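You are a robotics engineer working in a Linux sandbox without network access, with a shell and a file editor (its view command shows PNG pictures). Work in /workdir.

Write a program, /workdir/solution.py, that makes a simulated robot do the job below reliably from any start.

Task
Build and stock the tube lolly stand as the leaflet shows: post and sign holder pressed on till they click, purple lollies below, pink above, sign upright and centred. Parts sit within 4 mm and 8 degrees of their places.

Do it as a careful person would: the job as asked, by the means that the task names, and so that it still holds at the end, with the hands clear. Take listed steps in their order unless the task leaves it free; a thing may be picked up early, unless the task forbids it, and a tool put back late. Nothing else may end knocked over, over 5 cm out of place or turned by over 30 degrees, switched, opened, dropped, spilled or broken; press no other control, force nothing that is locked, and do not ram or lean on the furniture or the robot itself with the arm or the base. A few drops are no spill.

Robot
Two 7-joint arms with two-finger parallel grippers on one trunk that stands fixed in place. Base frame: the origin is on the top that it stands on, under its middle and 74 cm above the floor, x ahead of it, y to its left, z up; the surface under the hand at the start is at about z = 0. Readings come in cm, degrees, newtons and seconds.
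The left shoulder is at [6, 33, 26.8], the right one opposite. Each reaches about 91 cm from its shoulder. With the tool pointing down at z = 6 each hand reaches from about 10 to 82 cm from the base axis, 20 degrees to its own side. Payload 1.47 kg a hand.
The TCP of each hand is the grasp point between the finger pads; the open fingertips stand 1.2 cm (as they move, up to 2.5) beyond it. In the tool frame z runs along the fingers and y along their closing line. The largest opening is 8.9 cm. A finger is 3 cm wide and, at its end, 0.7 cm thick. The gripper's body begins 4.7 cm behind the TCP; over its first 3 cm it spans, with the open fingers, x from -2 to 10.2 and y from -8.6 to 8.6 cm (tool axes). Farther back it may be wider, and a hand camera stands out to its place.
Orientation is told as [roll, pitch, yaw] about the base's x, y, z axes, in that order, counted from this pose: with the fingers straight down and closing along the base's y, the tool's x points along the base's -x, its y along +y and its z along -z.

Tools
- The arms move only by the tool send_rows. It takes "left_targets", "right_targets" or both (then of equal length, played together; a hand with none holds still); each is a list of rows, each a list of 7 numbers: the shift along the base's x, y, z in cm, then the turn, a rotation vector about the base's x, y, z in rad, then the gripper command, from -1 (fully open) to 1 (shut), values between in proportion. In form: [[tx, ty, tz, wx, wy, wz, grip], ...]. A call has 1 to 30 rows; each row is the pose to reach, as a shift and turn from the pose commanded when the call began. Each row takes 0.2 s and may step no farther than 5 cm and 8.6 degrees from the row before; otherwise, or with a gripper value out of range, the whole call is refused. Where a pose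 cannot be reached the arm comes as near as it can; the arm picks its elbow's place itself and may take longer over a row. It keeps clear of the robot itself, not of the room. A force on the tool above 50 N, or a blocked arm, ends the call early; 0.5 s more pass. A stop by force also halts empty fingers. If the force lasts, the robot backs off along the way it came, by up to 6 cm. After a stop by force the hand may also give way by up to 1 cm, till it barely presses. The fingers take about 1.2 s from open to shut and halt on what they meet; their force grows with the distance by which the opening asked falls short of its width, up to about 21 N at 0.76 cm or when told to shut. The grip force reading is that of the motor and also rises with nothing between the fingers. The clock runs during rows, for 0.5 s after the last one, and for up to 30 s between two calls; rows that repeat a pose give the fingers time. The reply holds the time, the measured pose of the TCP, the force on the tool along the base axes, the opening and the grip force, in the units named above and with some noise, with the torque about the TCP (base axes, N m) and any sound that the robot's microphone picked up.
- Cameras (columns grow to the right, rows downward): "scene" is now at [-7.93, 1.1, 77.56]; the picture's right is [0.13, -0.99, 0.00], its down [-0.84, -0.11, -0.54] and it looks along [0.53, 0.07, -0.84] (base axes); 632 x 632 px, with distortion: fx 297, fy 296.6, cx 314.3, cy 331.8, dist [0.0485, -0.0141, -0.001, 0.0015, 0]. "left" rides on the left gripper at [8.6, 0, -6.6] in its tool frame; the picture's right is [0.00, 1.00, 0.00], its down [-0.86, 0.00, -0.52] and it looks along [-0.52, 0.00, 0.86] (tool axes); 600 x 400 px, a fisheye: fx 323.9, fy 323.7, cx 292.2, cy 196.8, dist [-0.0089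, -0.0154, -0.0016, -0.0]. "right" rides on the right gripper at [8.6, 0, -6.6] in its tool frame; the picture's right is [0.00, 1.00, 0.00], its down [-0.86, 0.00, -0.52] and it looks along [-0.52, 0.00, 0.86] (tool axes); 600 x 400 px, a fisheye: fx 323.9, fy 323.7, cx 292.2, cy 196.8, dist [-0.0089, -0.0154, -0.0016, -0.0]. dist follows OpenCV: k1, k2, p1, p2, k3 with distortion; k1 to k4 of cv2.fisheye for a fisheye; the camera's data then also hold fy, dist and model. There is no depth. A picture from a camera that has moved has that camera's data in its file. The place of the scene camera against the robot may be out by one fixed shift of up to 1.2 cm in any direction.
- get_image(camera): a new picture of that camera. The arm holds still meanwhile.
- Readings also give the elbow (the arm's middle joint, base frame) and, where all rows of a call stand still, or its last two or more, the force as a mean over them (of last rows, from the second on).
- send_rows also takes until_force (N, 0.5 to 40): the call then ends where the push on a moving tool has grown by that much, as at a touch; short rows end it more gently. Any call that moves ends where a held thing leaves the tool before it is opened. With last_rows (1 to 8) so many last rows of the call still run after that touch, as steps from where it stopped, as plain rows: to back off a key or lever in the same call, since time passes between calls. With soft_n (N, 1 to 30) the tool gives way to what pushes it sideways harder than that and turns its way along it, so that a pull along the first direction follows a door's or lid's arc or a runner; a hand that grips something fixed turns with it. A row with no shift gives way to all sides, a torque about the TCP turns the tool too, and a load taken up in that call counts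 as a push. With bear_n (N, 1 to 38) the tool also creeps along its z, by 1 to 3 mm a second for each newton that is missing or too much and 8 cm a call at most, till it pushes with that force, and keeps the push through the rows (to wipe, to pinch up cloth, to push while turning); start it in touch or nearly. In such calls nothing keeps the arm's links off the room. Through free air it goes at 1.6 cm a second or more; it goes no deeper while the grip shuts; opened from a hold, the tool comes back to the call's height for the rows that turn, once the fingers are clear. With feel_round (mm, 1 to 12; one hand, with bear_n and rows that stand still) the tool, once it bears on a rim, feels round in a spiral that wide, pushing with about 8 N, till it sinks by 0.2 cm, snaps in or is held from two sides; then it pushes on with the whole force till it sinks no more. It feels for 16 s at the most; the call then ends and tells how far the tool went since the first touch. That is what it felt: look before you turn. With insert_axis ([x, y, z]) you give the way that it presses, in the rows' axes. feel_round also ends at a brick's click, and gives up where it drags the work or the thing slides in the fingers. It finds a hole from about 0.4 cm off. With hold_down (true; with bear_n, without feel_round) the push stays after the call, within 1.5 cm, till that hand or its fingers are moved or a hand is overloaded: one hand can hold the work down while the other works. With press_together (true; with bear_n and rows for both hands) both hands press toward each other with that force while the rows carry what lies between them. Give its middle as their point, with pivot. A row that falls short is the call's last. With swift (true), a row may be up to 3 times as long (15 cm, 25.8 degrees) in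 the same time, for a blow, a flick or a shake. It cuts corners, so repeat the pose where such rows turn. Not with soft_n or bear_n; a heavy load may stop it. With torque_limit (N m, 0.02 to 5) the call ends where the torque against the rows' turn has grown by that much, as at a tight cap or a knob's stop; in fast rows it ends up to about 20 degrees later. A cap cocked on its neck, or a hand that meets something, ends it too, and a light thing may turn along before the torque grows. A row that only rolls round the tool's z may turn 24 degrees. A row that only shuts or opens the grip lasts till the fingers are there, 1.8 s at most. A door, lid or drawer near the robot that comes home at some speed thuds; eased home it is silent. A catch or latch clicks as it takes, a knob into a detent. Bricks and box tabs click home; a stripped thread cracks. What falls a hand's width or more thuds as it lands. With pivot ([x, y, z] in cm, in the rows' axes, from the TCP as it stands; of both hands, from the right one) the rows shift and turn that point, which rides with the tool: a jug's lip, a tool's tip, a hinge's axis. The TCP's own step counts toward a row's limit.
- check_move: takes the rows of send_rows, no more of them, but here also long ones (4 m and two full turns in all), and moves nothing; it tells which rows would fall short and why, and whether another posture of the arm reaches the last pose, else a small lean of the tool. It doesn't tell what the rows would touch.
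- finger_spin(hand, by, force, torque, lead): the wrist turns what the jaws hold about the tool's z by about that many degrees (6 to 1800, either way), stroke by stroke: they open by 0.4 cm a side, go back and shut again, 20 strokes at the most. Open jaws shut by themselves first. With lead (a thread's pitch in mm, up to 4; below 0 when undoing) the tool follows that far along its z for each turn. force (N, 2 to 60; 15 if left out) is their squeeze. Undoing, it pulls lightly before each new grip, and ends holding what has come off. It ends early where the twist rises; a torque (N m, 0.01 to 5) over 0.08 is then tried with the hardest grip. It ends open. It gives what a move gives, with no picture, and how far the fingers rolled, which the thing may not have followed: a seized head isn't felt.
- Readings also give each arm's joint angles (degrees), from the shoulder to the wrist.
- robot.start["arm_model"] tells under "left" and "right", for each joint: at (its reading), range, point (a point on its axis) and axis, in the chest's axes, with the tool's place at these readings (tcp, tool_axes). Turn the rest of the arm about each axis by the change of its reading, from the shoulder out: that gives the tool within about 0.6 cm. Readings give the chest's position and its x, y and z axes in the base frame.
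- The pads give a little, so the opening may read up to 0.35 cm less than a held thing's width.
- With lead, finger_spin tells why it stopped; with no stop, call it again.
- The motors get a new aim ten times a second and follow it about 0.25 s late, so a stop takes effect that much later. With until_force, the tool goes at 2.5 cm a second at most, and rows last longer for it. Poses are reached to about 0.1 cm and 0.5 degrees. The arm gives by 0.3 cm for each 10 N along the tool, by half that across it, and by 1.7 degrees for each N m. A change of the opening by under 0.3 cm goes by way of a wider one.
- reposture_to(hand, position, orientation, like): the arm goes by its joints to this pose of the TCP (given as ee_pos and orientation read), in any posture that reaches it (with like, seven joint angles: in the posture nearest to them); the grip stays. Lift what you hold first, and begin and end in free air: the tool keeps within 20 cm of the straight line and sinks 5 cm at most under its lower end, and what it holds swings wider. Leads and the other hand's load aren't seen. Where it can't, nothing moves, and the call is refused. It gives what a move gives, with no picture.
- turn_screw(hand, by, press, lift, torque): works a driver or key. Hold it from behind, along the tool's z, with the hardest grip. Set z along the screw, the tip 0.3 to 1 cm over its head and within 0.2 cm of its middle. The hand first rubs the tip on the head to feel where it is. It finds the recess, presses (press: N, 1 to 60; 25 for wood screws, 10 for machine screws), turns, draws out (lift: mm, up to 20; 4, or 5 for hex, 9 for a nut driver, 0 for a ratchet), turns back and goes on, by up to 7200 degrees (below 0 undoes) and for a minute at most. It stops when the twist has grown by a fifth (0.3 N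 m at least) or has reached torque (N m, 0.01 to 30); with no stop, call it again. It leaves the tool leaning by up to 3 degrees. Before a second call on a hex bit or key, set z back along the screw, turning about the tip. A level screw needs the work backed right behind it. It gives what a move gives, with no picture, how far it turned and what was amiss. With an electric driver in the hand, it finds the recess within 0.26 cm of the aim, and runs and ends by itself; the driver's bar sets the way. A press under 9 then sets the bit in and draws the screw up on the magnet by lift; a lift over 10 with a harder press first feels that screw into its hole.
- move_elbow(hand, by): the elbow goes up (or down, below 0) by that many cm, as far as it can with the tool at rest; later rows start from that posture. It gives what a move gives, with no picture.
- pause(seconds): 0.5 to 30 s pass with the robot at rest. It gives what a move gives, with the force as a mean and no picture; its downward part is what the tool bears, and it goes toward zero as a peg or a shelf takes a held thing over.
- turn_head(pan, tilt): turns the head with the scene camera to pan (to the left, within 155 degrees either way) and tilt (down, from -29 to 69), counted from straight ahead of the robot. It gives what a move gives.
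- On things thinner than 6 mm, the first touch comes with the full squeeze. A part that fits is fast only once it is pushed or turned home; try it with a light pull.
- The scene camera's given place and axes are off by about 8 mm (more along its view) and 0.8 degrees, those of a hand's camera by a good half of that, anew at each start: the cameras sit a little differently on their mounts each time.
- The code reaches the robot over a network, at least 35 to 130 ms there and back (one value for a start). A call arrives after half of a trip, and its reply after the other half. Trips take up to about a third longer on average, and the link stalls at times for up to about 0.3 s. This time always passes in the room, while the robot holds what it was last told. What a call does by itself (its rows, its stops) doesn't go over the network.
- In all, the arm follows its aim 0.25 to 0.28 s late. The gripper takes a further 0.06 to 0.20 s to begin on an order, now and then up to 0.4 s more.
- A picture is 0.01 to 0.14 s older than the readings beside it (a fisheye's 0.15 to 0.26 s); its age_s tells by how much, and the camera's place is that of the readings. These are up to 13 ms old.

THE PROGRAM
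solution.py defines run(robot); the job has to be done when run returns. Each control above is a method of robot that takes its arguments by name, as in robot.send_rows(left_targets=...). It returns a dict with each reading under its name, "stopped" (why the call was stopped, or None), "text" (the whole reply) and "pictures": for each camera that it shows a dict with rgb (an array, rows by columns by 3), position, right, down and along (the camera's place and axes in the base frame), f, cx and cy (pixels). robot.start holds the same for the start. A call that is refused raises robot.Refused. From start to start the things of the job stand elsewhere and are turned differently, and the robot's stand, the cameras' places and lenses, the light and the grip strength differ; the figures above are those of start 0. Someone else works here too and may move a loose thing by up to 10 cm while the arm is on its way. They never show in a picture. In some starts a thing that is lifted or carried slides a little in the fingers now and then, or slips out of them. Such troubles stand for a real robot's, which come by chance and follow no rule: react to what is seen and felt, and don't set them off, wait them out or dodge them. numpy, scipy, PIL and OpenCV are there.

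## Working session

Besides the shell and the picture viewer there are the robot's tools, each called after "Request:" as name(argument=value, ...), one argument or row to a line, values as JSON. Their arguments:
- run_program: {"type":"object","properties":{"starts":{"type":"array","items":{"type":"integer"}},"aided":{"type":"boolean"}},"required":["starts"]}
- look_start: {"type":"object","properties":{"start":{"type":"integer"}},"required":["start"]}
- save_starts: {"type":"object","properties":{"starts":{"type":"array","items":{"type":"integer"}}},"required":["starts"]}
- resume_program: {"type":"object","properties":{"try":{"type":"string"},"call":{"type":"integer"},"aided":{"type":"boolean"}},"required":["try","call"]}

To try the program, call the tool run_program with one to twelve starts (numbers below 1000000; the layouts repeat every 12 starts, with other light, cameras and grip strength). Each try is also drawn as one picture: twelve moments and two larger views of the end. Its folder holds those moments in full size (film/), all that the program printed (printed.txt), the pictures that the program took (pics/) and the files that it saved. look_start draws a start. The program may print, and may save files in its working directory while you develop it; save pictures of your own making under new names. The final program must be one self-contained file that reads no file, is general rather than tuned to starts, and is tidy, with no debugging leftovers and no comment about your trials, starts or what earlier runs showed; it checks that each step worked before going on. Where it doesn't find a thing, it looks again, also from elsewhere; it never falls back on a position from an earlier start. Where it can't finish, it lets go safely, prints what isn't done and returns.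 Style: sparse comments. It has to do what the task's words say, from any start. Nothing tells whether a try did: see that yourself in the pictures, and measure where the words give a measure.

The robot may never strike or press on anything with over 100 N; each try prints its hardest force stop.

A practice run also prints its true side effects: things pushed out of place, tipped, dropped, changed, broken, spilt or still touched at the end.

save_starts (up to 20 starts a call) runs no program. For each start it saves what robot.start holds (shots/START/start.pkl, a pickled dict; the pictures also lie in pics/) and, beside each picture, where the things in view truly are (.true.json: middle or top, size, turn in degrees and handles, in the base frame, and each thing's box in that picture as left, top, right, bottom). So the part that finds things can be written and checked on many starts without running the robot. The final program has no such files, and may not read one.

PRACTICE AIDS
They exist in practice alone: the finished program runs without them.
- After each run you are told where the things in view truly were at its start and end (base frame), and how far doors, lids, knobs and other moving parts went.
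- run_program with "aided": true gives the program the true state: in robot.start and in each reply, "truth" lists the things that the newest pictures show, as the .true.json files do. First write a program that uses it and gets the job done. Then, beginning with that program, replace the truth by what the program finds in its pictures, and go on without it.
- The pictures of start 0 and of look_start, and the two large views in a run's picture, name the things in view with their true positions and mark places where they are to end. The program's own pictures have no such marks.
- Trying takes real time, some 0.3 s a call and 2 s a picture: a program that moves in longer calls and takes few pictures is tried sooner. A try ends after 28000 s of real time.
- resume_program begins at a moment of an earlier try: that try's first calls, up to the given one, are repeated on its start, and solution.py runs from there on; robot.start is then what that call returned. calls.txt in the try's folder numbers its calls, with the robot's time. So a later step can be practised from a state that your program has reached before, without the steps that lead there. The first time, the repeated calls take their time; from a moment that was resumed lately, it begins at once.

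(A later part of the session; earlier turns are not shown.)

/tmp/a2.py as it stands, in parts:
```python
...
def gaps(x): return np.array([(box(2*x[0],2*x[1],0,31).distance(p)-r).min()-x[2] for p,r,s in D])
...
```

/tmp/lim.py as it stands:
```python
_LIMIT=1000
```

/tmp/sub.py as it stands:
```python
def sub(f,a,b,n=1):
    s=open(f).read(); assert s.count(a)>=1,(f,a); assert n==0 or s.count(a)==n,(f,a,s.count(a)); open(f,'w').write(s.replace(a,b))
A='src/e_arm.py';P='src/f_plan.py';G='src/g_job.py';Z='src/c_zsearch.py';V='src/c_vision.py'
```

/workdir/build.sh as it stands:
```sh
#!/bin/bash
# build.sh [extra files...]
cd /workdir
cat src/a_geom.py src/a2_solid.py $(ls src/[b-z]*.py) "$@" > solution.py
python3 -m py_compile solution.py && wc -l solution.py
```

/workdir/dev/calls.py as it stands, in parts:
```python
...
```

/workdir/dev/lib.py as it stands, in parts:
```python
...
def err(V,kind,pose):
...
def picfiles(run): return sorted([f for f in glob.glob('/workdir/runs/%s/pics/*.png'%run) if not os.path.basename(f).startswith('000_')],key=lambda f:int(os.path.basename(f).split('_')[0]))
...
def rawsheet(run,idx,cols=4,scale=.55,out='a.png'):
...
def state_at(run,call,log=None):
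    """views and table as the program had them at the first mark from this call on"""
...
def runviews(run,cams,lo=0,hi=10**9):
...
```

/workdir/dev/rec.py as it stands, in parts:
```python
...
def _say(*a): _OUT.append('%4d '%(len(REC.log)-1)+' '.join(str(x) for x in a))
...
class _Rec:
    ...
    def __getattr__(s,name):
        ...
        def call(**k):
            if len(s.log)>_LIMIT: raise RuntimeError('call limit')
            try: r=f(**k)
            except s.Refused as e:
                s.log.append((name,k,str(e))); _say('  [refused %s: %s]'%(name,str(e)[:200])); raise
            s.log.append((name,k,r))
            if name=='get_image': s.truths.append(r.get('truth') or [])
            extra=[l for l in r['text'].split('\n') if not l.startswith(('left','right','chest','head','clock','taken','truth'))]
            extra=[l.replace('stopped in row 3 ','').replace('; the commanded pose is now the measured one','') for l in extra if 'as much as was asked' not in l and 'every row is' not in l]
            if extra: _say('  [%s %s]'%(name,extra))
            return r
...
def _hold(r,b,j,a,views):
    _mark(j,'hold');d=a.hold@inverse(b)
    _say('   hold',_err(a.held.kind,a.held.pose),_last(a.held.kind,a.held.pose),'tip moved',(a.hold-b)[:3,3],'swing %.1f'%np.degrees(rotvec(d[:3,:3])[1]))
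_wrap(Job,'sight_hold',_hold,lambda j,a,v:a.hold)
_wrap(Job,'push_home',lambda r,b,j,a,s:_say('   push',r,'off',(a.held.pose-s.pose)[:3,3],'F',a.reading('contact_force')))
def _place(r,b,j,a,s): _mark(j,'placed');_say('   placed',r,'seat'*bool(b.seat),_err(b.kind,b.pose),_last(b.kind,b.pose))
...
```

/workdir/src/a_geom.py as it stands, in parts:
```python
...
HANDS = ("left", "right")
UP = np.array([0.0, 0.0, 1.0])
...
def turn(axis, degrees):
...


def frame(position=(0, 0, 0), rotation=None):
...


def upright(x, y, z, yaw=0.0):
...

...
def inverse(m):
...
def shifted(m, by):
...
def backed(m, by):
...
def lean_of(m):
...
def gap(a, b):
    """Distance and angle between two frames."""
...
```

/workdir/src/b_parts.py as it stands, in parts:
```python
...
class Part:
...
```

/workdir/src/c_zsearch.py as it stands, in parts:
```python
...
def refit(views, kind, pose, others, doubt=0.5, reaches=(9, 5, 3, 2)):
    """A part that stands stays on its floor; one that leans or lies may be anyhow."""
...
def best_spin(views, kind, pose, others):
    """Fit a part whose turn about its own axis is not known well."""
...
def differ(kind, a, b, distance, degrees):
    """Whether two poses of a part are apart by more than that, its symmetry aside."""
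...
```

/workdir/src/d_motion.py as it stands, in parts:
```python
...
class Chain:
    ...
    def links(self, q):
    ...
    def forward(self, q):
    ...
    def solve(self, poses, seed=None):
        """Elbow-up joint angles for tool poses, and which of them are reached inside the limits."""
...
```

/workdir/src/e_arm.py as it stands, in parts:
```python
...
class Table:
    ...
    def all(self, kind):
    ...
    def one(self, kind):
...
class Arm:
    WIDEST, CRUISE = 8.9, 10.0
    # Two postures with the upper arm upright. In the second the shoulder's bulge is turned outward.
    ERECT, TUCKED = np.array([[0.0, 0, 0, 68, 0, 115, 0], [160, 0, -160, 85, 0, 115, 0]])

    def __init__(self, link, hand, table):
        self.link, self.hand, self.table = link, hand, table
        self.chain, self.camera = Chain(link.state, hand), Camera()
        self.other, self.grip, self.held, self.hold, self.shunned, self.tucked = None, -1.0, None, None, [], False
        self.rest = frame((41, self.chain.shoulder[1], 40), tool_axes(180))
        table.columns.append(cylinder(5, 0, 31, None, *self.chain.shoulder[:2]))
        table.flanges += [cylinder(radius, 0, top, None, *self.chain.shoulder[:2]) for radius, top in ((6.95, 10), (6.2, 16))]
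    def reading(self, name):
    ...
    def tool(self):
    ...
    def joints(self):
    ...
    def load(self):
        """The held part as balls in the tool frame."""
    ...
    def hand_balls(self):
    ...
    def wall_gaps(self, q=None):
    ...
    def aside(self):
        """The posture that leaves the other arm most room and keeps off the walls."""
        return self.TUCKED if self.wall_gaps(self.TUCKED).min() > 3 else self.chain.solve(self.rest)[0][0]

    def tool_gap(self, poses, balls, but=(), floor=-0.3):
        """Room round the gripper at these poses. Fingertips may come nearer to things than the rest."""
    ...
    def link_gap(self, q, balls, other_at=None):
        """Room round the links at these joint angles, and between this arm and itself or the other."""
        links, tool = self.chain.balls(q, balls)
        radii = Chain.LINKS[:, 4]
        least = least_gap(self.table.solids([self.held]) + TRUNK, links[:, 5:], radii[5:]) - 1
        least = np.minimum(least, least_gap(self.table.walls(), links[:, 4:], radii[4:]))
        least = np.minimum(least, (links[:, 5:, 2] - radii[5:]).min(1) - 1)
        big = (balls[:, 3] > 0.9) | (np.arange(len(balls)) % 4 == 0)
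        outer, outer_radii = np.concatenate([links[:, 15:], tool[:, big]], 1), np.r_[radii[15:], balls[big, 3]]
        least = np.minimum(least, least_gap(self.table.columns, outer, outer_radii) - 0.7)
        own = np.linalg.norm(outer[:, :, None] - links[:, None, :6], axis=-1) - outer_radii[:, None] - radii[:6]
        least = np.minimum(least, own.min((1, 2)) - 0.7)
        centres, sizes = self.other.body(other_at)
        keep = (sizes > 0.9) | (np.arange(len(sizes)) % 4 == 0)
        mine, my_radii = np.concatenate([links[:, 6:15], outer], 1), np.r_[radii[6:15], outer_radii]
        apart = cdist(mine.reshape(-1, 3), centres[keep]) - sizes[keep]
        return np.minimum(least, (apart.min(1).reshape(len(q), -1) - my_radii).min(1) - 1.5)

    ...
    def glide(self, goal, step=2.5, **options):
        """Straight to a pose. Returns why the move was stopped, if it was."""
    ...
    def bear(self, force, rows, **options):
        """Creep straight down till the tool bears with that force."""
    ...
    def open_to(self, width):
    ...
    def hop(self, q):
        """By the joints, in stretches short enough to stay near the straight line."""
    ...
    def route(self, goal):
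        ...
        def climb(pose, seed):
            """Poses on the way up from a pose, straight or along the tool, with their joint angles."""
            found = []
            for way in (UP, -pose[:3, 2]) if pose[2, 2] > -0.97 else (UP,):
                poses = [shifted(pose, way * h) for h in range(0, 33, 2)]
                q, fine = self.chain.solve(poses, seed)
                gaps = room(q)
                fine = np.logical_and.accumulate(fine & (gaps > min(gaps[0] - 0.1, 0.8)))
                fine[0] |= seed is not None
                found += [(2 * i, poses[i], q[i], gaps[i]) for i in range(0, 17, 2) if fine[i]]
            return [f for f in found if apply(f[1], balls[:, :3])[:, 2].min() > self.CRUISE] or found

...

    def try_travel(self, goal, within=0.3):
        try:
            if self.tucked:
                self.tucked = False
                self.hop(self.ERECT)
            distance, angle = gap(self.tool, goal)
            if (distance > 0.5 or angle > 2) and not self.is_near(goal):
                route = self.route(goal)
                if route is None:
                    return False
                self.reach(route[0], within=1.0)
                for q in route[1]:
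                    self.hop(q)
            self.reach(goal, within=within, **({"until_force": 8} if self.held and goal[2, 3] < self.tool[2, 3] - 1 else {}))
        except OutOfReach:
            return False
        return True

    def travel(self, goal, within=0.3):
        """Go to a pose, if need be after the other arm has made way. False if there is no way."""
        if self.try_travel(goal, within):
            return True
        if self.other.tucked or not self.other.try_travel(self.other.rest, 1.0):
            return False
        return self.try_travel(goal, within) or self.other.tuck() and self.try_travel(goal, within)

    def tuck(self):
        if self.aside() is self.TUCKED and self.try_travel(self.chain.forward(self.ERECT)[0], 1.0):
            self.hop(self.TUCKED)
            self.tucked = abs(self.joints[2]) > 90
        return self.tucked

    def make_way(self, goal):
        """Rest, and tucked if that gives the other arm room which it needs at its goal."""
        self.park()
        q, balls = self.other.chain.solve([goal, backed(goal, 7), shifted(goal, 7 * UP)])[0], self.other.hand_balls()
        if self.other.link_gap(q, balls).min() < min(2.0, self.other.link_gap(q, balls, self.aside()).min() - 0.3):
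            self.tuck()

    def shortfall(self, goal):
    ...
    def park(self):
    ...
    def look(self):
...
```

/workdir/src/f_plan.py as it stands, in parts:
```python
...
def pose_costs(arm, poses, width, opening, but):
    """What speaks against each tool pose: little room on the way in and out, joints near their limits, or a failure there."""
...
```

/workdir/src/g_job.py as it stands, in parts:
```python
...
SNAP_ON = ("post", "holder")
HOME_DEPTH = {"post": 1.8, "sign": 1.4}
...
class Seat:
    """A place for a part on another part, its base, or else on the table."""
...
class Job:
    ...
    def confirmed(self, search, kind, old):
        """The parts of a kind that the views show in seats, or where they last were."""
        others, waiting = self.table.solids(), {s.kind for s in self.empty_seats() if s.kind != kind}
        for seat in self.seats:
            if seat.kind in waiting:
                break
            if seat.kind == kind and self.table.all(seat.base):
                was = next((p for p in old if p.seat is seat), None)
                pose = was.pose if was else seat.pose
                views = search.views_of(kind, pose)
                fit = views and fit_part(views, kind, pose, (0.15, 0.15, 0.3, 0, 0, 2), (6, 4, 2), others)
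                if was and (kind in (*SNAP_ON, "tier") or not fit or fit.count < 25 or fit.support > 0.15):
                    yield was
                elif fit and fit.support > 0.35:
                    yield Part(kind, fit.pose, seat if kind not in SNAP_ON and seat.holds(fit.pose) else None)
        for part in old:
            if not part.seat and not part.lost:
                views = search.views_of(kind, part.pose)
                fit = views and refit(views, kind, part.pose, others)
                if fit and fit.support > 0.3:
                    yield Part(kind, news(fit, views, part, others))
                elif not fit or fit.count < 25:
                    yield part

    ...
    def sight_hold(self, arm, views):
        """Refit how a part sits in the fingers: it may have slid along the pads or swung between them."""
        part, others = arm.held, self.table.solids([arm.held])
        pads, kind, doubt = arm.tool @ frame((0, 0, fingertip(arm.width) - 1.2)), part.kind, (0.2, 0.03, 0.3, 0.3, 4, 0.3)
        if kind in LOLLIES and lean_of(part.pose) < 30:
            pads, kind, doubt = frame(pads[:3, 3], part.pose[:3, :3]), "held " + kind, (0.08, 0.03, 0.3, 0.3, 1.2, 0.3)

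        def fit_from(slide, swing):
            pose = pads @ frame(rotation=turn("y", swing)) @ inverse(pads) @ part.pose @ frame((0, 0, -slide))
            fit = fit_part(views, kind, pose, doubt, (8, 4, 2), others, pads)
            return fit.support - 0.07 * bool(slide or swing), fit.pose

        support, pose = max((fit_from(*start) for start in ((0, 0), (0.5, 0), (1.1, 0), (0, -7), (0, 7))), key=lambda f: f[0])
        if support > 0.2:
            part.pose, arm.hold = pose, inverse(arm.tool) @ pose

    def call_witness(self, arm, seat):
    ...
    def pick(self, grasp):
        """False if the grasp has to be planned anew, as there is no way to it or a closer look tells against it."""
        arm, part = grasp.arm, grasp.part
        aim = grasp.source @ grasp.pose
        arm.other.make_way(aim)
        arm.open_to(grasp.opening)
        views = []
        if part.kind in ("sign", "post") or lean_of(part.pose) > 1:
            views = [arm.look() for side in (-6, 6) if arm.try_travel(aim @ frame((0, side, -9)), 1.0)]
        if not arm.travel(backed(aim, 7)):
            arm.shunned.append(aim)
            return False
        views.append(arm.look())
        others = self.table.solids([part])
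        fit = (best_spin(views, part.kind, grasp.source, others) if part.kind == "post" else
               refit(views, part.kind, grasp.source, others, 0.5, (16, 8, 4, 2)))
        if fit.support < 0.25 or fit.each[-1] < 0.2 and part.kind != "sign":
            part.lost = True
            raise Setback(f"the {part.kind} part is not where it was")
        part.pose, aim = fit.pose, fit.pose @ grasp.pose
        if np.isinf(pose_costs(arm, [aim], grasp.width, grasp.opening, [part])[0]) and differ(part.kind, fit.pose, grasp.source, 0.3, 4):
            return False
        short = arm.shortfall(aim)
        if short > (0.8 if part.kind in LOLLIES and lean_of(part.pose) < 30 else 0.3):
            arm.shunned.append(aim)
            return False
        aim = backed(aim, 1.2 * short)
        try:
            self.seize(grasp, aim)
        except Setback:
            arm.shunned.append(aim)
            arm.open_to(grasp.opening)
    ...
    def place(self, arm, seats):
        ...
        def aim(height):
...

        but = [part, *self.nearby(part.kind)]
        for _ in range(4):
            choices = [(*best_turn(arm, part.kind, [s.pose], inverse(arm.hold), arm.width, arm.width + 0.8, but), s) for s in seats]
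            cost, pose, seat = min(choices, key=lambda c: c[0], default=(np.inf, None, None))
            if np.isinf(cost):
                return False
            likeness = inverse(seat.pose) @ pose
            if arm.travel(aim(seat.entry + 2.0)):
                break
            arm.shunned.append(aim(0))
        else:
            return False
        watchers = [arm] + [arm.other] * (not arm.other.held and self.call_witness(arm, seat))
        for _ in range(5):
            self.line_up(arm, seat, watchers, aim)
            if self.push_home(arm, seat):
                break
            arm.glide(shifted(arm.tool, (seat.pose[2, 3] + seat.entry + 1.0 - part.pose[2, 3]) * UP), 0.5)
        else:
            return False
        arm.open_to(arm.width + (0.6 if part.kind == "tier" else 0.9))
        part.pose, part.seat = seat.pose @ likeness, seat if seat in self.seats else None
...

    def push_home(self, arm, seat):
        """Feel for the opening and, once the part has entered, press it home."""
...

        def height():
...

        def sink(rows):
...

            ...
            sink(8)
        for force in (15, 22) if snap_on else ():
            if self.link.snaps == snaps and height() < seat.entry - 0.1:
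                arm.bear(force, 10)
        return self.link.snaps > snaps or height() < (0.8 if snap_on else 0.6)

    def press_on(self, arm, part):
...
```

```bash
cd /workdir; cat > /tmp/e.py <<'E'
exec(open('/tmp/sub.py').read())
sub(A,"""    # Two postures with the upper arm upright. In the second the shoulder's bulge is turned outward.
    ERECT, TUCKED = np.array([[0.0, 0, 0, 68, 0, 115, 0], [160, 0, -160, 85, 0, 115, 0]])""",
"""    # Two postures with the upper arm nearly upright. In the second the shoulder's bulge is turned outward.
    ERECT, TUCKED = np.array([[0.0, -4, 0, 76, 0, 115, 0], [160, -4, -160, 80, 0, 115, 0]])""")
sub(A,"""        return self.TUCKED if self.wall_gaps(self.TUCKED).min() > 3 else self.chain.solve(self.rest)[0][0]""",
"""        free = all(self.wall_gaps(q).min() > 1.5 for q in np.linspace(self.ERECT, self.TUCKED, 3))
        return self.TUCKED if free else self.chain.solve(self.rest)[0][0]""")
sub(A,"""        mine, my_radii = np.concatenate([links[:, 6:15], outer], 1), np.r_[radii[6:15], outer_radii]""",
"""        mine, my_radii = np.concatenate([links[:, 1:15], outer], 1), np.r_[radii[1:15], outer_radii]""")
sub(A,"""            if self.tucked:
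                self.tucked = False
                self.hop(self.ERECT)
""","""            if self.tucked and not self.swing(self.ERECT):
                return False
""")
sub(A,"""        if self.other.tucked or not self.other.try_travel(self.other.rest, 1.0):
            return False
        return self.try_travel(goal, within) or self.other.tuck() and self.try_travel(goal, within)

    def tuck(self):
        if self.aside() is self.TUCKED and self.try_travel(self.chain.forward(self.ERECT)[0], 1.0):
            self.hop(self.TUCKED)
            self.tucked = abs(self.joints[2]) > 90
        return self.tucked

    def make_way(self, goal):
        \"\"\"Rest, and tucked if that gives the other arm room which it needs at its goal.\"\"\"
        self.park()
        q, balls = self.other.chain.solve([goal, backed(goal, 7), shifted(goal, 7 * UP)])[0], self.other.hand_balls()
        if self.other.link_gap(q, balls).min() < min(2.0, self.other.link_gap(q, balls, self.aside()).min() - 0.3):
            self.tuck()
""","""        if self.other.tucked:
            return False
        if self.link_gap(self.joints[None], self.hand_balls())[0] < 1:
            self.try_travel(self.rest, 1.0)
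        if not self.other.try_travel(self.other.rest, 1.0):
            return False
        return self.try_travel(goal, within) or self.other.tuck() and self.try_travel(goal, within)

    def swing(self, posture):
        \"\"\"Turn the upper arm about itself, once the other hand is out of its way.\"\"\"
        if self.link_gap(np.linspace(self.joints, posture, 9), self.hand_balls()).min() < 1:
            if self.other.tucked or not self.other.try_travel(self.other.rest, 1.0):
                return False
        self.hop(posture)
        self.tucked = abs(self.joints[2]) > 90
        return True

    def tuck(self):
        if self.aside() is self.TUCKED and self.try_travel(self.chain.forward(self.ERECT)[0], 1.0):
            self.swing(self.TUCKED)
        return self.tucked

    def make_way(self, goal):
        \"\"\"Rest, or tuck in if that gives the other arm room which it needs at its goal.\"\"\"
        q, balls = self.other.chain.solve([goal, backed(goal, 7), shifted(goal, 7 * UP)])[0], self.other.hand_balls()
        at_rest, aside = (self.other.link_gap(q, balls, at).min() for at in (self.chain.solve(self.rest)[0][0], self.aside()))
        needed = at_rest < min(2.0, aside - 0.3)
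        if not (needed and self.tucked):
            self.park()
            if needed:
                self.tuck()
""")
sub(G,"""        for seat in self.seats:
            if seat.kind in waiting:
                break
            if seat.kind == kind and self.table.all(seat.base):
                was = next((p for p in old if p.seat is seat), None)
                pose""","""        for index, seat in enumerate(self.seats):
            was = next((p for p in old if p.seat is seat), None)
            due = all(earlier.kind not in waiting for earlier in self.seats[:index])
            if seat.kind == kind and self.table.all(seat.base) and (was or due):
                pose""")
sub(G,"""        if part.kind in ("sign", "post") or lean_of(part.pose) > 1:""","""        if part.kind in ("sign", *SNAP_ON) or lean_of(part.pose) > 1:""")
sub(G,"""        fit = (best_spin(views, part.kind, grasp.source, others) if part.kind == "post" else
               refit(views, part.kind, grasp.source, others, 0.5, (16, 8, 4, 2)))
""","""        if part.kind == "post":
            fit = best_spin(views, part.kind, grasp.source, others)
        else:
            near, far = (refit(views, part.kind, grasp.source, others, 0.5, reaches) for reaches in ((5, 3, 2), (16, 8, 4, 2)))
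            fit = far if far.support > 1.1 * near.support else near
""")
sub(G,"""        def fit_from(slide, swing):
            pose = pads @ frame(rotation=turn("y", swing)) @ inverse(pads) @ part.pose @ frame((0, 0, -slide))
            fit = fit_part(views, kind, pose, doubt, (8, 4, 2), others, pads)
            return fit.support - 0.07 * bool(slide or swing), fit.pose

        support, pose = max((fit_from(*start) for start in ((0, 0), (0.5, 0), (1.1, 0), (0, -7), (0, 7))), key=lambda f: f[0])
        if support > 0.2:
            part.pose, arm.hold = pose, inverse(arm.tool) @ pose
""","""        def fit_from(slide, swing, aside=0):
            pose = pads @ frame((aside, 0, 0), turn("y", swing)) @ inverse(pads) @ part.pose @ frame((0, 0, -slide))
            fit = fit_part(views, kind, pose, doubt, (8, 4, 2), others, pads)
            fit.merit = fit.support - 0.07 * bool(slide or swing or aside)
            return fit

        fits = [fit_from(*start) for start in ((0, 0), (0.5, 0), (1.1, 0), (0, -7), (0, 7))]
        if max(f.merit for f in fits) < 0.32:
            fits += [fit_from(*start) for start in itertools.product((-0.7, 0, 0.8, 1.7), (-15, 0, 15), (-1.6, -0.8, 0, 0.8, 1.6))]
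        fit = max(fits, key=lambda f: f.merit)
        if fit.merit > 0.2:
            part.pose, arm.hold = fit.pose, inverse(arm.tool) @ fit.pose
        return fit.merit > 0.2 or fits[0].count < 25
""")
E
python3 /tmp/e.py; cat > /tmp/h.py <<'E'
exec(open('/workdir/dev/lib.py').read())
for run,c in (('024_start44',268),('020_start20',323),('020_start21',245),('020_start20',259),('024_start44',184)):
    marks=pickle.load(open('/workdir/runs/%s/marks.pkl'%run,'rb'));i=[k for k,m in enumerate(marks) if m[0]==c][0]
    m,T,cams=state_at(run,c);V=runviews(run,cams,c-1,c)
    h=[h for h in HANDS if m[3][h][1]][0];kind=m[3][h][1][0];hold=marks[i-1][3][h][1][1]
    class L: state=V[0].state
    L.state=dict(pickle.load(open('runs/%s/log.pkl'%run,'rb'))[0][2]);L.state.update(V[0].state)
    a=Arm(L,h,T);a.held=T.one(kind);a.hold=hold;a.held.pose=a.tool@hold
    class J: table=T
    _fp=fit_part;F=[]
    def fit_part(*x,**k): f=_fp(*x,**k);F.append(f);return f
    t=time.time();e0=err(V,kind,a.held.pose);r=Job.sight_hold(J,a,V);fit_part=_fp
    print(run,kind,r,e0,err(V,kind,a.held.pose),len(F),'%.2f %.2f'%(F[0].support,max(f.support for f in F)),'%.1fs'%(time.time()-t))
E
python3 /tmp/h.py
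```

```text
024_start44 holder True [ 0.17 -1.77  0.02  0.3  -0.61] [ 0.08 -0.02 -0.01  0.2  -0.25] 65 0.16 0.42 3.2s
020_start20 holder True [ 0.08 -0.09 -0.03 -0.3  -0.86] [ 0.08 -0.16 -0.09 -0.02  0.26] 65 0.27 0.28 3.9s
020_start21 holder True [-0.03 -0.   -0.07  0.5  -1.9 ] [-0.04  0.05 -0.2   0.49 -1.02] 65 0.31 0.31 4.3s
020_start20 post True [ 0.03  0.01 -0.05 -0.5   0.14] [ 0.02 -0.   -0.13 -0.47  0.21] 65 0.32 0.32 4.4s
024_start44 post True [-0.04  0.05  0.   -0.5   0.32] [-0.02 -0.03 -0.12 -0.52  0.33] 5 0.34 0.34 0.2s
```

```bash
cd /workdir; cat > /tmp/e.py <<'E'
exec(open('/tmp/sub.py').read())
sub(G,"""            if self.push_home(arm, seat):
                break""","""            if self.push_home(arm, seat, watchers):
                break""")
sub(G,"def push_home(self, arm, seat):","def push_home(self, arm, seat, watchers):")
sub(G,"""        for force in (15, 22) if snap_on else ():
            if self.link.snaps == snaps and height() < seat.entry - 0.1:
                arm.bear(force, 10)
        return self.link.snaps > snaps or height() < (0.8 if snap_on else 0.6)
""","""        if not snap_on:
            return height() < 0.6
        for force in (15, 22):
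            if height() < seat.entry - 0.1 and (self.link.snaps == snaps or force == 15):
                arm.bear(force, 10)
        if self.link.snaps > snaps:
            return True
        seen = height() < 0.8 and self.sight_hold(arm, [a.look() for a in watchers])
        return seen and height() < 0.8 and np.linalg.norm((part.pose - seat.pose)[:2, 3]) < 0.4
""")
sub(G,'''"""Refit how a part sits in the fingers: it may have slid along the pads or swung between them."""''','''"""Refit how a part sits in the fingers, where it may have slid or swung. False if it does not show there."""''')
sub('dev/rec.py',"lambda r,b,j,a,s:_say('   push'","lambda r,b,j,a,s,w:_say('   push'")
sub('dev/rec.py',"if 'as much as was asked' not in l and","if 'as much as was asked' not in l and 'stops so far' not in l and")
sub('dev/rec.py',"_say('   hold',_err","_say('   hold','' if r else 'UNSEEN',_err")
E
python3 /tmp/e.py; python3 dev/calls.py 024_start36 231 239 | cut -c1-200; grep -n "" runs/024_start36/calls.txt | sed -n 232,240p | cut -c1-150
cat > /tmp/exp.py <<'E'

def run(robot):
    j=Job(robot);L,R=j.arms;L.grip=1.0
    def show():
        r=robot.get_image(camera='right');print(L.reading('ee_pos'),L.reading('contact_force'),[(t['name'],t['centre'],t['tilt']) for t in r['truth'] if 'holder' in t['name'] or 'post' in t['name']])
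    show();L.bear(15,10);show();L.bear(22,10);show();L.open_to(2.4);show()
E
./build.sh /tmp/exp.py
```

```text
231 get_im right {} 
232 send_r left {'until_force': 4, 'rows': (3, [0.1, 0.03, -1.45, -0.0, 0.01, 0.0, 1.0])} ([36.74, -4.26, 25.24], [0.6, 0.4, 0.1], 1.41, '')
233 send_r left {'rows': (14, [0.0, 0.0, 0.0, 0.0, 0.0, 0.0, 1.0])} ([36.79, -4.37, 24.25], [0.3, 0.3, 3.3], 1.36, '')
234 send_r left {'rows': (8, [0.0, 0.0, 0.0, 0.0, 0.0, 0.0, 1.0])} ([36.76, -4.36, 24.24], [-0.7, -0.5, 4.0], 1.36, '')
235 send_r left {'rows': (3, [0.0, 0.0, 0.0, 0.0, 0.0, 0.0, 1.0])} ([37.06, -4.43, 23.42], [-0.7, -0.5, 0.9], 1.27, 'stopped in row 3 (left hand): ')
236 send_r left {'rows': (8, [0.0, 0.0, 0.0, 0.0, 0.0, 0.0, 1.0])} ([37.06, -4.45, 23.41], [-1.8, 1.7, 3.6], 1.27, '')
237 send_r left {'rows': (2, [0.0, 0.0, 0.0, 0.0, 0.0, 0.0, 0.51])} ([37.06, -4.43, 23.41], [-0.4, 0.2, 0.3], 2.18, '')
238 send_r left {'rows': (5, [-0.06, -1.6, 5.78, 0.0, 0.0, 0.0, 0.51])} ([37.01, -6.11, 29.05], [0.9, 0.6, -0.6], 2.18, '')
232:232 625.0 s send_rows
233:233 629.1 s send_rows
234:234 632.2 s send_rows
235:235 641.1 s send_rows
236:236 644.1 s send_rows
237:237 646.5 s send_rows
238:238 648.8 s send_rows
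239:239 666.9 s reposture_to
240:240 669.6 s send_rows
1821 solution.py
```

Request:
resume_program(
  try="024_start36",
  call=236,
  aided=true,
)

```text
start 36: the program ran to its end; ended at 654 s after 7 calls; force stops 0; side effects: none; picture: runs/026_start36/film.png
truly, at the start (base frame, cm): weighted stand foot middle [36.8, -4.1, 1.9], turned 82.0 degrees; upper tier middle [35.0, 17.2, 1.2], turned 46.0 degrees; stand sign middle [20.5, -8.8, 5.1], turned -68.0 degrees; purple tube lolly middle [30.7, 51.3, 4.0], turned -66.0 degrees; purple tube lolly middle [48.6, 39.6, 4.0], turned -71.0 degrees; purple tube lolly middle [22.3, 19.3, 4.0], turned 115.0 degrees; purple tube lolly middle [46.8, 28.1, 4.0], turned 18.0 degrees; pink tube lolly middle [14.6, -18.0, 4.0], turned 124.0 degrees; pink tube lolly middle [31.0, -16.5, 4.0], turned 3.0 degrees; pink tube lolly middle [20.2, -16.9, 4.0], turned 93.0 degrees; pink tube lolly middle [37.7, -36.1, 4.0], turned -101.0 degrees; stand post middle [19.4, 11.4, 8.2], turned -108.0 degrees; sign holder middle [3.4, 17.2, 3.9], turned -92.0 degrees; leaflet middle [59.6, 10.8, 13.3], turned -90.0 degrees; grape lolly tray middle [33.0, 39.0, 1.1], turned -90.0 degrees; strawberry lolly tray middle [33.0, -25.0, 1.1], turned -90.0 degrees
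truly, at the end (base frame, cm): weighted stand foot middle [36.8, -4.1, 1.9], turned 82.0 degrees; upper tier middle [36.8, -4.2, 13.8], turned -98.0 degrees; stand sign middle [20.5, -8.8, 5.1], turned -68.0 degrees; purple tube lolly middle [30.3, -3.2, 5.8], turned -149.0 degrees; purple tube lolly middle [37.8, 2.4, 5.8], turned -124.0 degrees; purple tube lolly middle [35.9, -10.7, 5.8], turned 122.0 degrees; purple tube lolly middle [43.4, -5.1, 5.8], turned 40.0 degrees; pink tube lolly middle [14.6, -18.0, 4.0], turned 124.0 degrees; pink tube lolly middle [31.0, -16.5, 4.0], turned 3.0 degrees; pink tube lolly middle [20.2, -16.9, 4.0], turned 93.0 degrees; pink tube lolly middle [37.7, -36.1, 4.0], turned -101.0 degrees; stand post middle [36.8, -4.1, 9.4], turned -98.0 degrees; sign holder middle [36.9, -4.1, 19.0], turned -98.0 degrees; sign rest middle [20.5, -8.8, 1.0], turned -68.0 degrees; leaflet middle [59.6, 10.8, 13.3], turned -90.0 degrees; strawberry lolly tray middle [33.0, -25.0, 1.1], turned -90.0 degrees
[37.04 -4.31 23.42] [-0.6  0.8  4. ] [('stand post', [36.8, -4.1, 9.4], 0), ('sign holder', [36.9, -4.0, 19.1], 3)]
[37.08 -4.38 23.31] [-3.   2.  16.2] [('stand post', [36.8, -4.1, 9.4], 0), ('sign holder', [37.0, -4.1, 19.0], 3)]
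[37.14 -4.45 23.29] [-3.1  3.8 23.9] [('stand post', [36.8, -4.2, 9.4], 0), ('sign holder', [37.0, -4.1, 19.0], 3)]
[37.09 -4.43 23.3 ] [ 0.4  0.2 -0.2] [('stand post', [36.8, -4.1, 9.4], 0), ('sign holder', [36.9, -4.1, 19.0], 1)]
```

```bash
cd /workdir; cat > /tmp/e.py <<'E'
exec(open('/tmp/sub.py').read())
sub(G,"""            if arm.travel(aim(seat.entry + 2.0)):
                break
            arm.shunned.append(aim(0))
""","""            headroom = arm.tool_gap(aim(seat.entry + 2.0), arm.hand_balls(), but)[0] > 0.2
            arm.shunned.append(aim(0))  # till the way there has proved free
            if arm.travel(aim(seat.entry + (2.0 if headroom else 0.7))):
                arm.shunned.pop()
                break
""")
E
python3 /tmp/e.py; cat > dev/mkresume.py <<'E'
"""python3 dev/mkresume.py RUN markcall right left -> /tmp/res.py, which restores the program's knowledge"""
import pickle,sys,numpy as np
marks=pickle.load(open('/workdir/runs/%s/marks.pkl'%sys.argv[1],'rb'));m=[m for m in marks if m[0]<=int(sys.argv[2])][-1]
parts=[(k,np.round(p,5).tolist(),s,l) for k,p,s,l in m[2]];mounts={h:np.round(v[0],6).tolist() for h,v in m[3].items()}
open('/tmp/res.py','w').write('''
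_init=Job.__init__
def _restore(j,robot):
    _init(j,robot);j.calibrated=True;j.table.bounds[:2]=%s,%s;j.table.parts=[]
    def fix(p): p=np.array(p);return frame(p[:3,3],Rotation.from_matrix(p[:3,:3]).as_matrix())
    for k,p,s,l in %r: j.table.parts.append(Part(k,fix(p),s or None));j.table.parts[-1].lost=l
    for p in j.table.parts:
        if p.seat: p.seat=min((s for s in j.seats if s.kind==p.kind),key=lambda s:gap(s.pose,p.pose)[0])
        elif p.kind in HOME_DEPTH and lean_of(p.pose)<1: j.homes[p.kind]=Seat(j.table,p.kind,None,p.pose,HOME_DEPTH[p.kind])
    for a in j.arms: a.camera.mount=fix(%r[a.hand]);a.grip=float(np.clip(1-2*a.width/8.9,-1,1))
Job.__init__=_restore
'''%(sys.argv[3],sys.argv[4],parts,mounts))
print(m[0],m[1])
E
python3 dev/mkresume.py 024_start44 268 -61 57; echo "_LIMIT=700" > /tmp/lim.py; ./build.sh dev/rec.py /tmp/lim.py /tmp/res.py
```

```text
268 hold
1916 solution.py
```

Request:
resume_program(
  try="024_start44",
  call=283,
  aided=true,
)

```text
start 44: the program ran to its end; ended at 1679 s after 467 calls; force stops 10, the hardest at 68 N; side effects: none; picture: runs/027_start44/film.png
truly, at the start (base frame, cm): weighted stand foot middle [39.3, -5.7, 1.9], turned -86.0 degrees; upper tier middle [13.4, 19.2, 1.2], turned -12.0 degrees; stand sign middle [11.6, -14.1, 5.1], turned -86.0 degrees; purple tube lolly middle [42.3, 7.1, 4.0], turned 139.0 degrees; purple tube lolly middle [51.9, 38.3, 4.0], turned 41.0 degrees; purple tube lolly middle [44.1, 14.4, 4.0], turned 100.0 degrees; purple tube lolly middle [37.1, 7.5, 4.0], turned -16.0 degrees; pink tube lolly middle [24.9, -11.7, 4.0], turned -74.0 degrees; pink tube lolly middle [32.8, -22.7, 4.0], turned -56.0 degrees; pink tube lolly middle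 [37.1, -51.0, 4.0], turned -114.0 degrees; pink tube lolly middle [21.8, -38.3, 4.0], turned -151.0 degrees; stand post middle [20.1, 6.1, 8.2], turned -129.0 degrees; sign holder middle [22.5, -17.7, 3.9], turned -73.0 degrees; strawberry lolly tray middle [33.0, -35.0, 1.1], turned -90.0 degrees; leaflet middle [61.4, -8.1, 13.3], turned -91.0 degrees; parts block middle [17.9, 3.3, 1.3], turned -129.0 degrees
truly, at the end (base frame, cm): weighted stand foot middle [39.3, -5.8, 1.9], turned -86.0 degrees; upper tier middle [39.3, -5.8, 13.8], turned -86.0 degrees; stand sign middle [11.6, -14.1, 5.1], turned -86.0 degrees; purple tube lolly middle [39.8, -12.4, 5.8], turned 139.0 degrees; purple tube lolly middle [32.7, -6.3, 5.8], turned -59.0 degrees; purple tube lolly middle [38.9, 0.8, 5.8], turned 85.0 degrees; purple tube lolly middle [45.9, -5.4, 5.8], turned -28.0 degrees; pink tube lolly middle [24.9, -11.7, 4.0], turned -74.0 degrees; pink tube lolly middle [32.8, -22.7, 4.0], turned -56.0 degrees; pink tube lolly middle [37.1, -51.0, 4.0], turned -114.0 degrees; pink tube lolly middle [21.8, -38.3, 4.0], turned -151.0 degrees; stand post middle [39.3, -5.8, 9.4], turned -86.0 degrees; sign holder middle [36.3, 13.5, 0.8], turned -133.0 degrees; strawberry lolly tray middle [33.0, -35.0, 1.1], turned -90.0 degrees; grape lolly tray middle [33.0, 29.0, 1.1], turned -90.0 degrees; leaflet middle [61.4, -8.1, 13.3], turned -91.0 degrees
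Setback: the left hand was stopped on its way: stopped in row 1 (left hand): the force on the tool passed its limit at 56 N (the readings are from after the stop); the commanded pose is now the measured one.
Setback: the left hand was stopped on its way: stopped in row 1 (left hand): the force on the tool passed its limit at 60 N (the readings are from after the stop); the commanded pose is now the measured one.
Setback: the left hand was stopped on its way: stopped in row 1 (left hand): the force on the tool passed its limit at 61 N (the readings are from after the stop); the commanded pose is now the measured one.
Setback: the left hand was stopped on its way: stopped in row 1 (left hand): the force on the tool passed its limit at 59 N (the readings are from after the stop); the commanded pose is now the measured one.
Setback: the left hand was stopped on its way: stopped in row 1 (left hand): the force on the tool passed its limit at 60 N (the readings are from after the stop); the commanded pose is now the measured one.
Setback: the left hand was stopped on its way: stopped in row 1 (left hand): the force on the tool passed its limit at 58 N (the readings are from after the stop); the commanded pose is now the measured one.
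Setback: the left hand was stopped on its way: stopped in row 1 (left hand): the force on the tool passed its limit at 58 N (the readings are from after the stop); the commanded pose is now the measured one.
Setback: the left hand was stopped on its way: stopped in row 1 (left hand): the force on the tool passed its limit at 60 N (the readings are from after the stop); the commanded pose is now the measured one.
Setback: the left hand was stopped on its way: stopped in row 1 (left hand): the force on the tool passed its limit at 68 N (the readings are from after the stop); the commanded pose is now the measured one.
Setback: the left hand was stopped on its way: stopped in row 1 (left hand): the force on the tool passed its limit at 58 N (the readings are from after the stop); the commanded pose is now the measured one.
Not done: holder, pink, pink, pink, pink, sign
calls 468, real 669 s, cpu 130 s
```

```bash
cd /workdir; cut -c1-170 runs/027_start44/dev.txt | head -48
```

```text
  39 STOCK 13 views; edges [-61.  57.  66.] 
  39       rest  [ 11.62 -14.15   0.  ] lean 0 [ 11.62 -14.15   1.  ]
  39       holder  [33.46 16.14  0.86] lean 91 err[ 0.01 -0.01 -0.02  0.04 -0.82]
  39       missing [] empty 6
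  39 PICK holder left [33.46 16.14  0.86] lean 91 cost 8.0 pitch 60
  47   [send_rows ['stopped in row 1 (left hand): the force on the tool passed its limit at 56 N (the readings are from after the stop)']]
  47   ! pick the left hand was stopped on its way: stopped in row 1 (left hand): the force on the tool passed its limit at 56 N (the readings are from after the stop); t
  86 STOCK 13 views; edges [-61.  57.  66.] 
  86       rest  [ 11.62 -14.15   0.  ] lean 0 [ 11.62 -14.15   1.  ]
  86       holder  [33.46 16.14  0.86] lean 91 err[ 0.01 -0.01 -0.02  0.04 -0.82]
  86       missing [] empty 6
  86 PICK holder left [33.46 16.14  0.86] lean 91 cost 8.0 pitch 60
  94   [send_rows ['stopped in row 1 (left hand): the force on the tool passed its limit at 60 N (the readings are from after the stop)']]
  94   ! pick the left hand was stopped on its way: stopped in row 1 (left hand): the force on the tool passed its limit at 60 N (the readings are from after the stop); t
 134 STOCK 13 views; edges [-61.  57.  66.] 
 134       holder  [33.46 16.14  0.86] lean 91 err[ 0.01 -0.01 -0.02  0.04 -0.82]
 134       missing [] empty 6
 134 PICK holder left [33.46 16.14  0.86] lean 91 cost 8.0 pitch 60
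 142   [send_rows ['stopped in row 1 (left hand): the force on the tool passed its limit at 61 N (the readings are from after the stop)']]
 142   ! pick the left hand was stopped on its way: stopped in row 1 (left hand): the force on the tool passed its limit at 61 N (the readings are from after the stop); t
 181 STOCK 13 views; edges [-61.  57.  66.] 
 181       holder  [33.46 16.14  0.86] lean 91 err[ 0.01 -0.01 -0.02  0.04 -0.82]
 181       missing [] empty 6
 181 PICK holder left [33.46 16.14  0.86] lean 91 cost 8.0 pitch 60
 189   [send_rows ['stopped in row 1 (left hand): the force on the tool passed its limit at 59 N (the readings are from after the stop)']]
 189   ! pick the left hand was stopped on its way: stopped in row 1 (left hand): the force on the tool passed its limit at 59 N (the readings are from after the stop); t
 226 STOCK 13 views; edges [-61.  57.  66.] 
 226       holder  [33.46 16.14  0.86] lean 91 err[ 0.01 -0.01 -0.02  0.04 -0.82]
 226       missing [] empty 6
 226 PICK holder left [33.46 16.14  0.86] lean 91 cost 8.0 pitch 60
 234   [send_rows ['stopped in row 1 (left hand): the force on the tool passed its limit at 60 N (the readings are from after the stop)']]
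 234   ! pick the left hand was stopped on its way: stopped in row 1 (left hand): the force on the tool passed its limit at 60 N (the readings are from after the stop); t
 267 STOCK 13 views; edges [-61.  57.  66.] 
 267       holder  [33.46 16.14  0.86] lean 91 err[ 0.01 -0.01 -0.02  0.04 -0.82]
 267       missing [] empty 6
 267 PICK holder left [33.46 16.14  0.86] lean 91 cost 8.0 pitch 60
 275   [send_rows ['stopped in row 1 (left hand): the force on the tool passed its limit at 58 N (the readings are from after the stop)']]
 275   ! pick the left hand was stopped on its way: stopped in row 1 (left hand): the force on the tool passed its limit at 58 N (the readings are from after the stop); t
 314 STOCK 13 views; edges [-61.  57.  66.] 
 314       holder  [33.46 16.14  0.86] lean 91 err[ 0.01 -0.01 -0.02  0.04 -0.82]
 314       missing [] empty 6
 314 PICK holder left [33.46 16.14  0.86] lean 91 cost 8.0 pitch 60
 322   [send_rows ['stopped in row 1 (left hand): the force on the tool passed its limit at 58 N (the readings are from after the stop)']]
 322   ! pick the left hand was stopped on its way: stopped in row 1 (left hand): the force on the tool passed its limit at 58 N (the readings are from after the stop); t
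 361 STOCK 13 views; edges [-61.  57.  66.] 
 361       rest  [ 11.62 -14.15   0.  ] lean 0 [ 11.62 -14.15   1.  ]
 361       holder  [33.46 16.14  0.86] lean 91 err[ 0.01 -0.01 -0.02  0.04 -0.82]
 361       missing [] empty 6
```

```bash
cd /workdir; python3 dev/calls.py 027_start44 40 49 q | cut -c1-300; python3 - <<'E'
import pickle
log=pickle.load(open('/workdir/runs/027_start44/log.pkl','rb'))
print(log[47][2]['text'][:700])
E
cat > /tmp/h.py <<'E'
exec(open('/workdir/dev/lib.py').read())
F=picfiles('027_start44');print(len(F));rawsheet('027_start44',[13,14],2,.9,'a.png')
E
python3 /tmp/h.py
```

```text
40 send_r left {'rows': (2, [0.0, 0.0, 0.0, 0.0, 0.0, 0.0, -0.26])} ([41.04, 33.0, 40.02], [-0.1, -22.8, 0.1, 110.9, -0.1, 92.0, 0.3], 5.6, '')
41 repost left {'position': [47.0, 12.0, 18.2], 'orientation': [1.7, -31.2, 136.2], 'like': [30.1, 26.4, 0.0, 88.7, -5.5, 95.7, -12.4]} ([47.05, 12.02, 18.22], [29.6, 26.3, 0.5, 88.7, -5.6, 95.6, -12.1], 5.6, '')
42 send_r left {'rows': (4, [-0.02, 0.01, -8.01, 0.0, 0.0, -0.0, -0.26])} ([47.0, 12.04, 10.2], [29.3, 31.4, 0.8, 94.5, -5.9, 84.9, -11.0], 5.6, '')
43 get_im left {} 
44 send_r left {'rows': (4, [0.0, 0.0, 8.0, 0.0, 0.0, 0.0, -0.26])} ([46.91, 11.98, 18.37], [29.1, 26.4, 1.2, 88.5, -5.7, 96.0, -12.0], 5.6, '')
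45 repost left {'position': [38.9, 3.3, 18.5], 'orientation': [1.7, -31.2, 136.2], 'like': [41.8, 23.3, 0.0, 92.7, 0.6, 95.2, -1.7]} ([38.93, 3.35, 18.49], [40.5, 23.5, 1.3, 92.6, 0.3, 95.3, -1.5], 5.6, '')
46 send_r left {'rows': (4, [-0.07, -0.1, -7.98, 0.0, -0.0, -0.0, -0.26])} ([39.08, 3.56, 11.54], [39.5, 26.6, 1.8, 99.5, 0.6, 83.9, -3.1], 5.65, '')
47 send_r left {'rows': (1, [-0.22, -0.31, -1.03, 0.03, 0.0, 0.01, -0.26])} ([39.12, 3.59, 11.56], [38.7, 25.8, 2.2, 100.6, 1.0, 82.7, -4.5], 5.57, 'stopped in row 1 (left hand): ')
48 send_r left {'rows': (4, [0.0, 0.0, 8.0, 0.0, 0.0, 0.0, -0.26])} ([39.0, 3.44, 19.44], [39.0, 21.5, 2.6, 93.6, 0.4, 94.6, -2.8], 5.6, '')
clock: 865.0
left_ee_pos: [39.12, 3.59, 11.56]
left_orientation: [4.5, -28.9, 133.7]
left_contact_force: [-1.9, 3.1, 4.2]
left_moment: [-0.23, 0.04, -0.11]
left_width: 5.57
left_grip_force: 0.0
left_joint angles: [38.7, 25.8, 2.2, 100.6, 1.0, 82.7, -4.5]
left_elbow: [19.79, 21.85, 50.91]
right_ee_pos: [41.01, -32.97, 39.98]
right_orientation: [0.2, 0.2, -179.9]
right_contact_force: [0.0, -0.5, -0.1]
right_moment: [-0.01, -0.01, 0.0]
right_width: 8.82
right_grip_force: 0.1
right_joint angles: [0.2, -23.1, 0.0, 111.3, -0.2, 91.6, 0.1]
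right_elbow: [-0.84, -33.11, 55.81]
left joints allow a turn about the tool's z of: [220.0, -190.0]
chest position: [0.01, -0.01, 26.78]
chest axes: [[1.0, -0.00
140
```

View /workdir/pics/a.png

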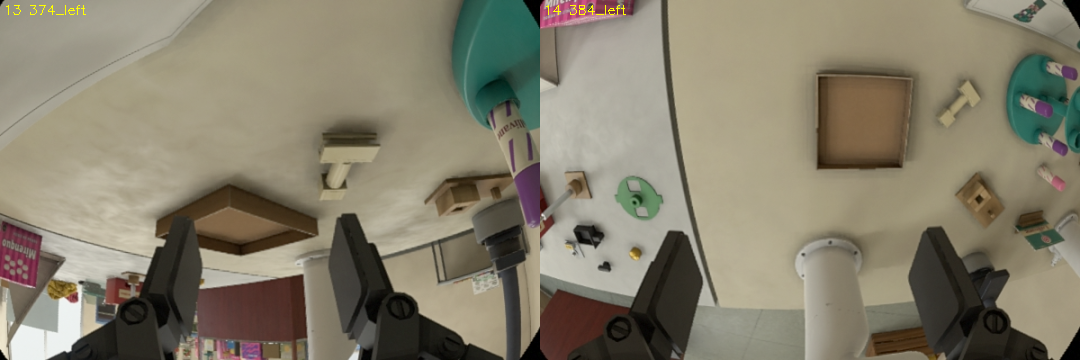

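```bash
cd /workdir; cat > /tmp/e.py <<'E'
exec(open('/tmp/sub.py').read())
sub(A,"""    def try_travel(self, goal, within=0.3):
        try:
""","""    def try_travel(self, goal, within=0.3, room=0.0):
        if self.tool_gap(goal, self.hand_balls())[0] < room:
            return False
        try:
""")
sub(A,"""**({"until_force": 8} if self.held and goal[2, 3] < self.tool[2, 3] - 1 else {}))""","""**({"until_force": 8} if goal[2, 3] < self.tool[2, 3] - 1 else {}))""")
sub(A,"""                fine[0] |= seed is not None
""","""                fine[0] |= seed is not None
                fine &= seed is not None or gaps[0] > -1
""")
sub(G,"""        arm.other.make_way(aim)
        arm.open_to(grasp.opening)
        views = []
        if part.kind in ("sign", *SNAP_ON) or lean_of(part.pose) > 1:
            views = [arm.look() for side in (-6, 6) if arm.try_travel(aim @ frame((0, side, -9)), 1.0)]
        if not arm.travel(backed(aim, 7)):
            arm.shunned.append(aim)
            return False
""","""        arm.other.make_way(aim)
        arm.shunned.append(aim)  # till it has worked
        arm.open_to(grasp.opening)
        views = []
        for side in (-1, 1) if part.kind in ("sign", *SNAP_ON) or lean_of(part.pose) > 1 else ():
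            if any(arm.try_travel(aim @ frame((0, side * y, -z)), 1.0, room=1.0) for y, z in ((6, 9), (6, 14), (3, 9))):
                views.append(arm.look())
        if not arm.travel(backed(aim, 7)):
            return False
""")
sub(G,"""        if np.isinf(pose_costs(arm, [aim], grasp.width, grasp.opening, [part])[0]) and differ(part.kind, fit.pose, grasp.source, 0.3, 4):
            return False
""","""        if np.isinf(pose_costs(arm, [aim], grasp.width, grasp.opening, [part])[0]) and differ(part.kind, fit.pose, grasp.source, 0.3, 4):
            arm.shunned.pop()
            return False
""")
sub(G,"""            arm.shunned.append(aim)
            return False
        aim = backed(aim, 1.2 * short)""","""            return False
        aim = backed(aim, 1.2 * short)""")
sub(G,"""            arm.shunned.append(aim)
            arm.open_to(grasp.opening)
            arm.glide(backed(aim, 7))
            raise
        return True""","""            arm.open_to(grasp.opening)
            arm.glide(backed(aim, 7))
            raise
        arm.shunned.pop()
        return True""")
E
python3 /tmp/e.py; ./build.sh dev/rec.py /tmp/lim.py /tmp/res.py
```

```text
1920 solution.py
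```

Request:
resume_program(
  try="024_start44",
  call=283,
  aided=true,
)

```text
start 44: the program ran to its end; ended at 1201 s after 219 calls; force stops 0; side effects: none; picture: runs/028_start44/film.png
truly, at the start (base frame, cm): weighted stand foot middle [39.3, -5.7, 1.9], turned -86.0 degrees; upper tier middle [13.4, 19.2, 1.2], turned -12.0 degrees; stand sign middle [11.6, -14.1, 5.1], turned -86.0 degrees; purple tube lolly middle [42.3, 7.1, 4.0], turned 139.0 degrees; purple tube lolly middle [51.9, 38.3, 4.0], turned 41.0 degrees; purple tube lolly middle [44.1, 14.4, 4.0], turned 100.0 degrees; purple tube lolly middle [37.1, 7.5, 4.0], turned -16.0 degrees; pink tube lolly middle [24.9, -11.7, 4.0], turned -74.0 degrees; pink tube lolly middle [32.8, -22.7, 4.0], turned -56.0 degrees; pink tube lolly middle [37.1, -51.0, 4.0], turned -114.0 degrees; pink tube lolly middle [21.8, -38.3, 4.0], turned -151.0 degrees; stand post middle [20.1, 6.1, 8.2], turned -129.0 degrees; sign holder middle [22.5, -17.7, 3.9], turned -73.0 degrees; strawberry lolly tray middle [33.0, -35.0, 1.1], turned -90.0 degrees; leaflet middle [61.4, -8.1, 13.3], turned -91.0 degrees; parts block middle [17.9, 3.3, 1.3], turned -129.0 degrees
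truly, at the end (base frame, cm): weighted stand foot middle [39.3, -5.8, 1.9], turned -86.0 degrees; upper tier middle [39.3, -5.8, 13.8], turned -84.0 degrees; stand sign middle [39.3, -5.5, 25.8], turned -86.0 degrees; purple tube lolly middle [39.7, -12.4, 5.8], turned 139.0 degrees; purple tube lolly middle [32.7, -6.3, 5.8], turned -59.0 degrees; purple tube lolly middle [38.9, 0.9, 5.8], turned 85.0 degrees; purple tube lolly middle [45.9, -5.4, 5.8], turned -27.0 degrees; pink tube lolly middle [36.1, -3.1, 17.0], turned -172.0 degrees; pink tube lolly middle [36.7, -8.9, 17.0], turned -35.0 degrees; pink tube lolly middle [42.5, -8.3, 17.0], turned -169.0 degrees; pink tube lolly middle [41.9, -2.5, 17.0], turned -102.0 degrees; stand post middle [39.3, -5.8, 9.4], turned -86.0 degrees; sign holder middle [39.3, -5.8, 19.0], turned -87.0 degrees; strawberry lolly tray middle [33.0, -35.0, 1.1], turned -90.0 degrees; grape lolly tray middle [33.0, 29.0, 1.1], turned -90.0 degrees; leaflet middle [61.4, -8.1, 13.3], turned -91.0 degrees
The stand is built and stocked.
calls 220, real 336 s, cpu 59 s
```

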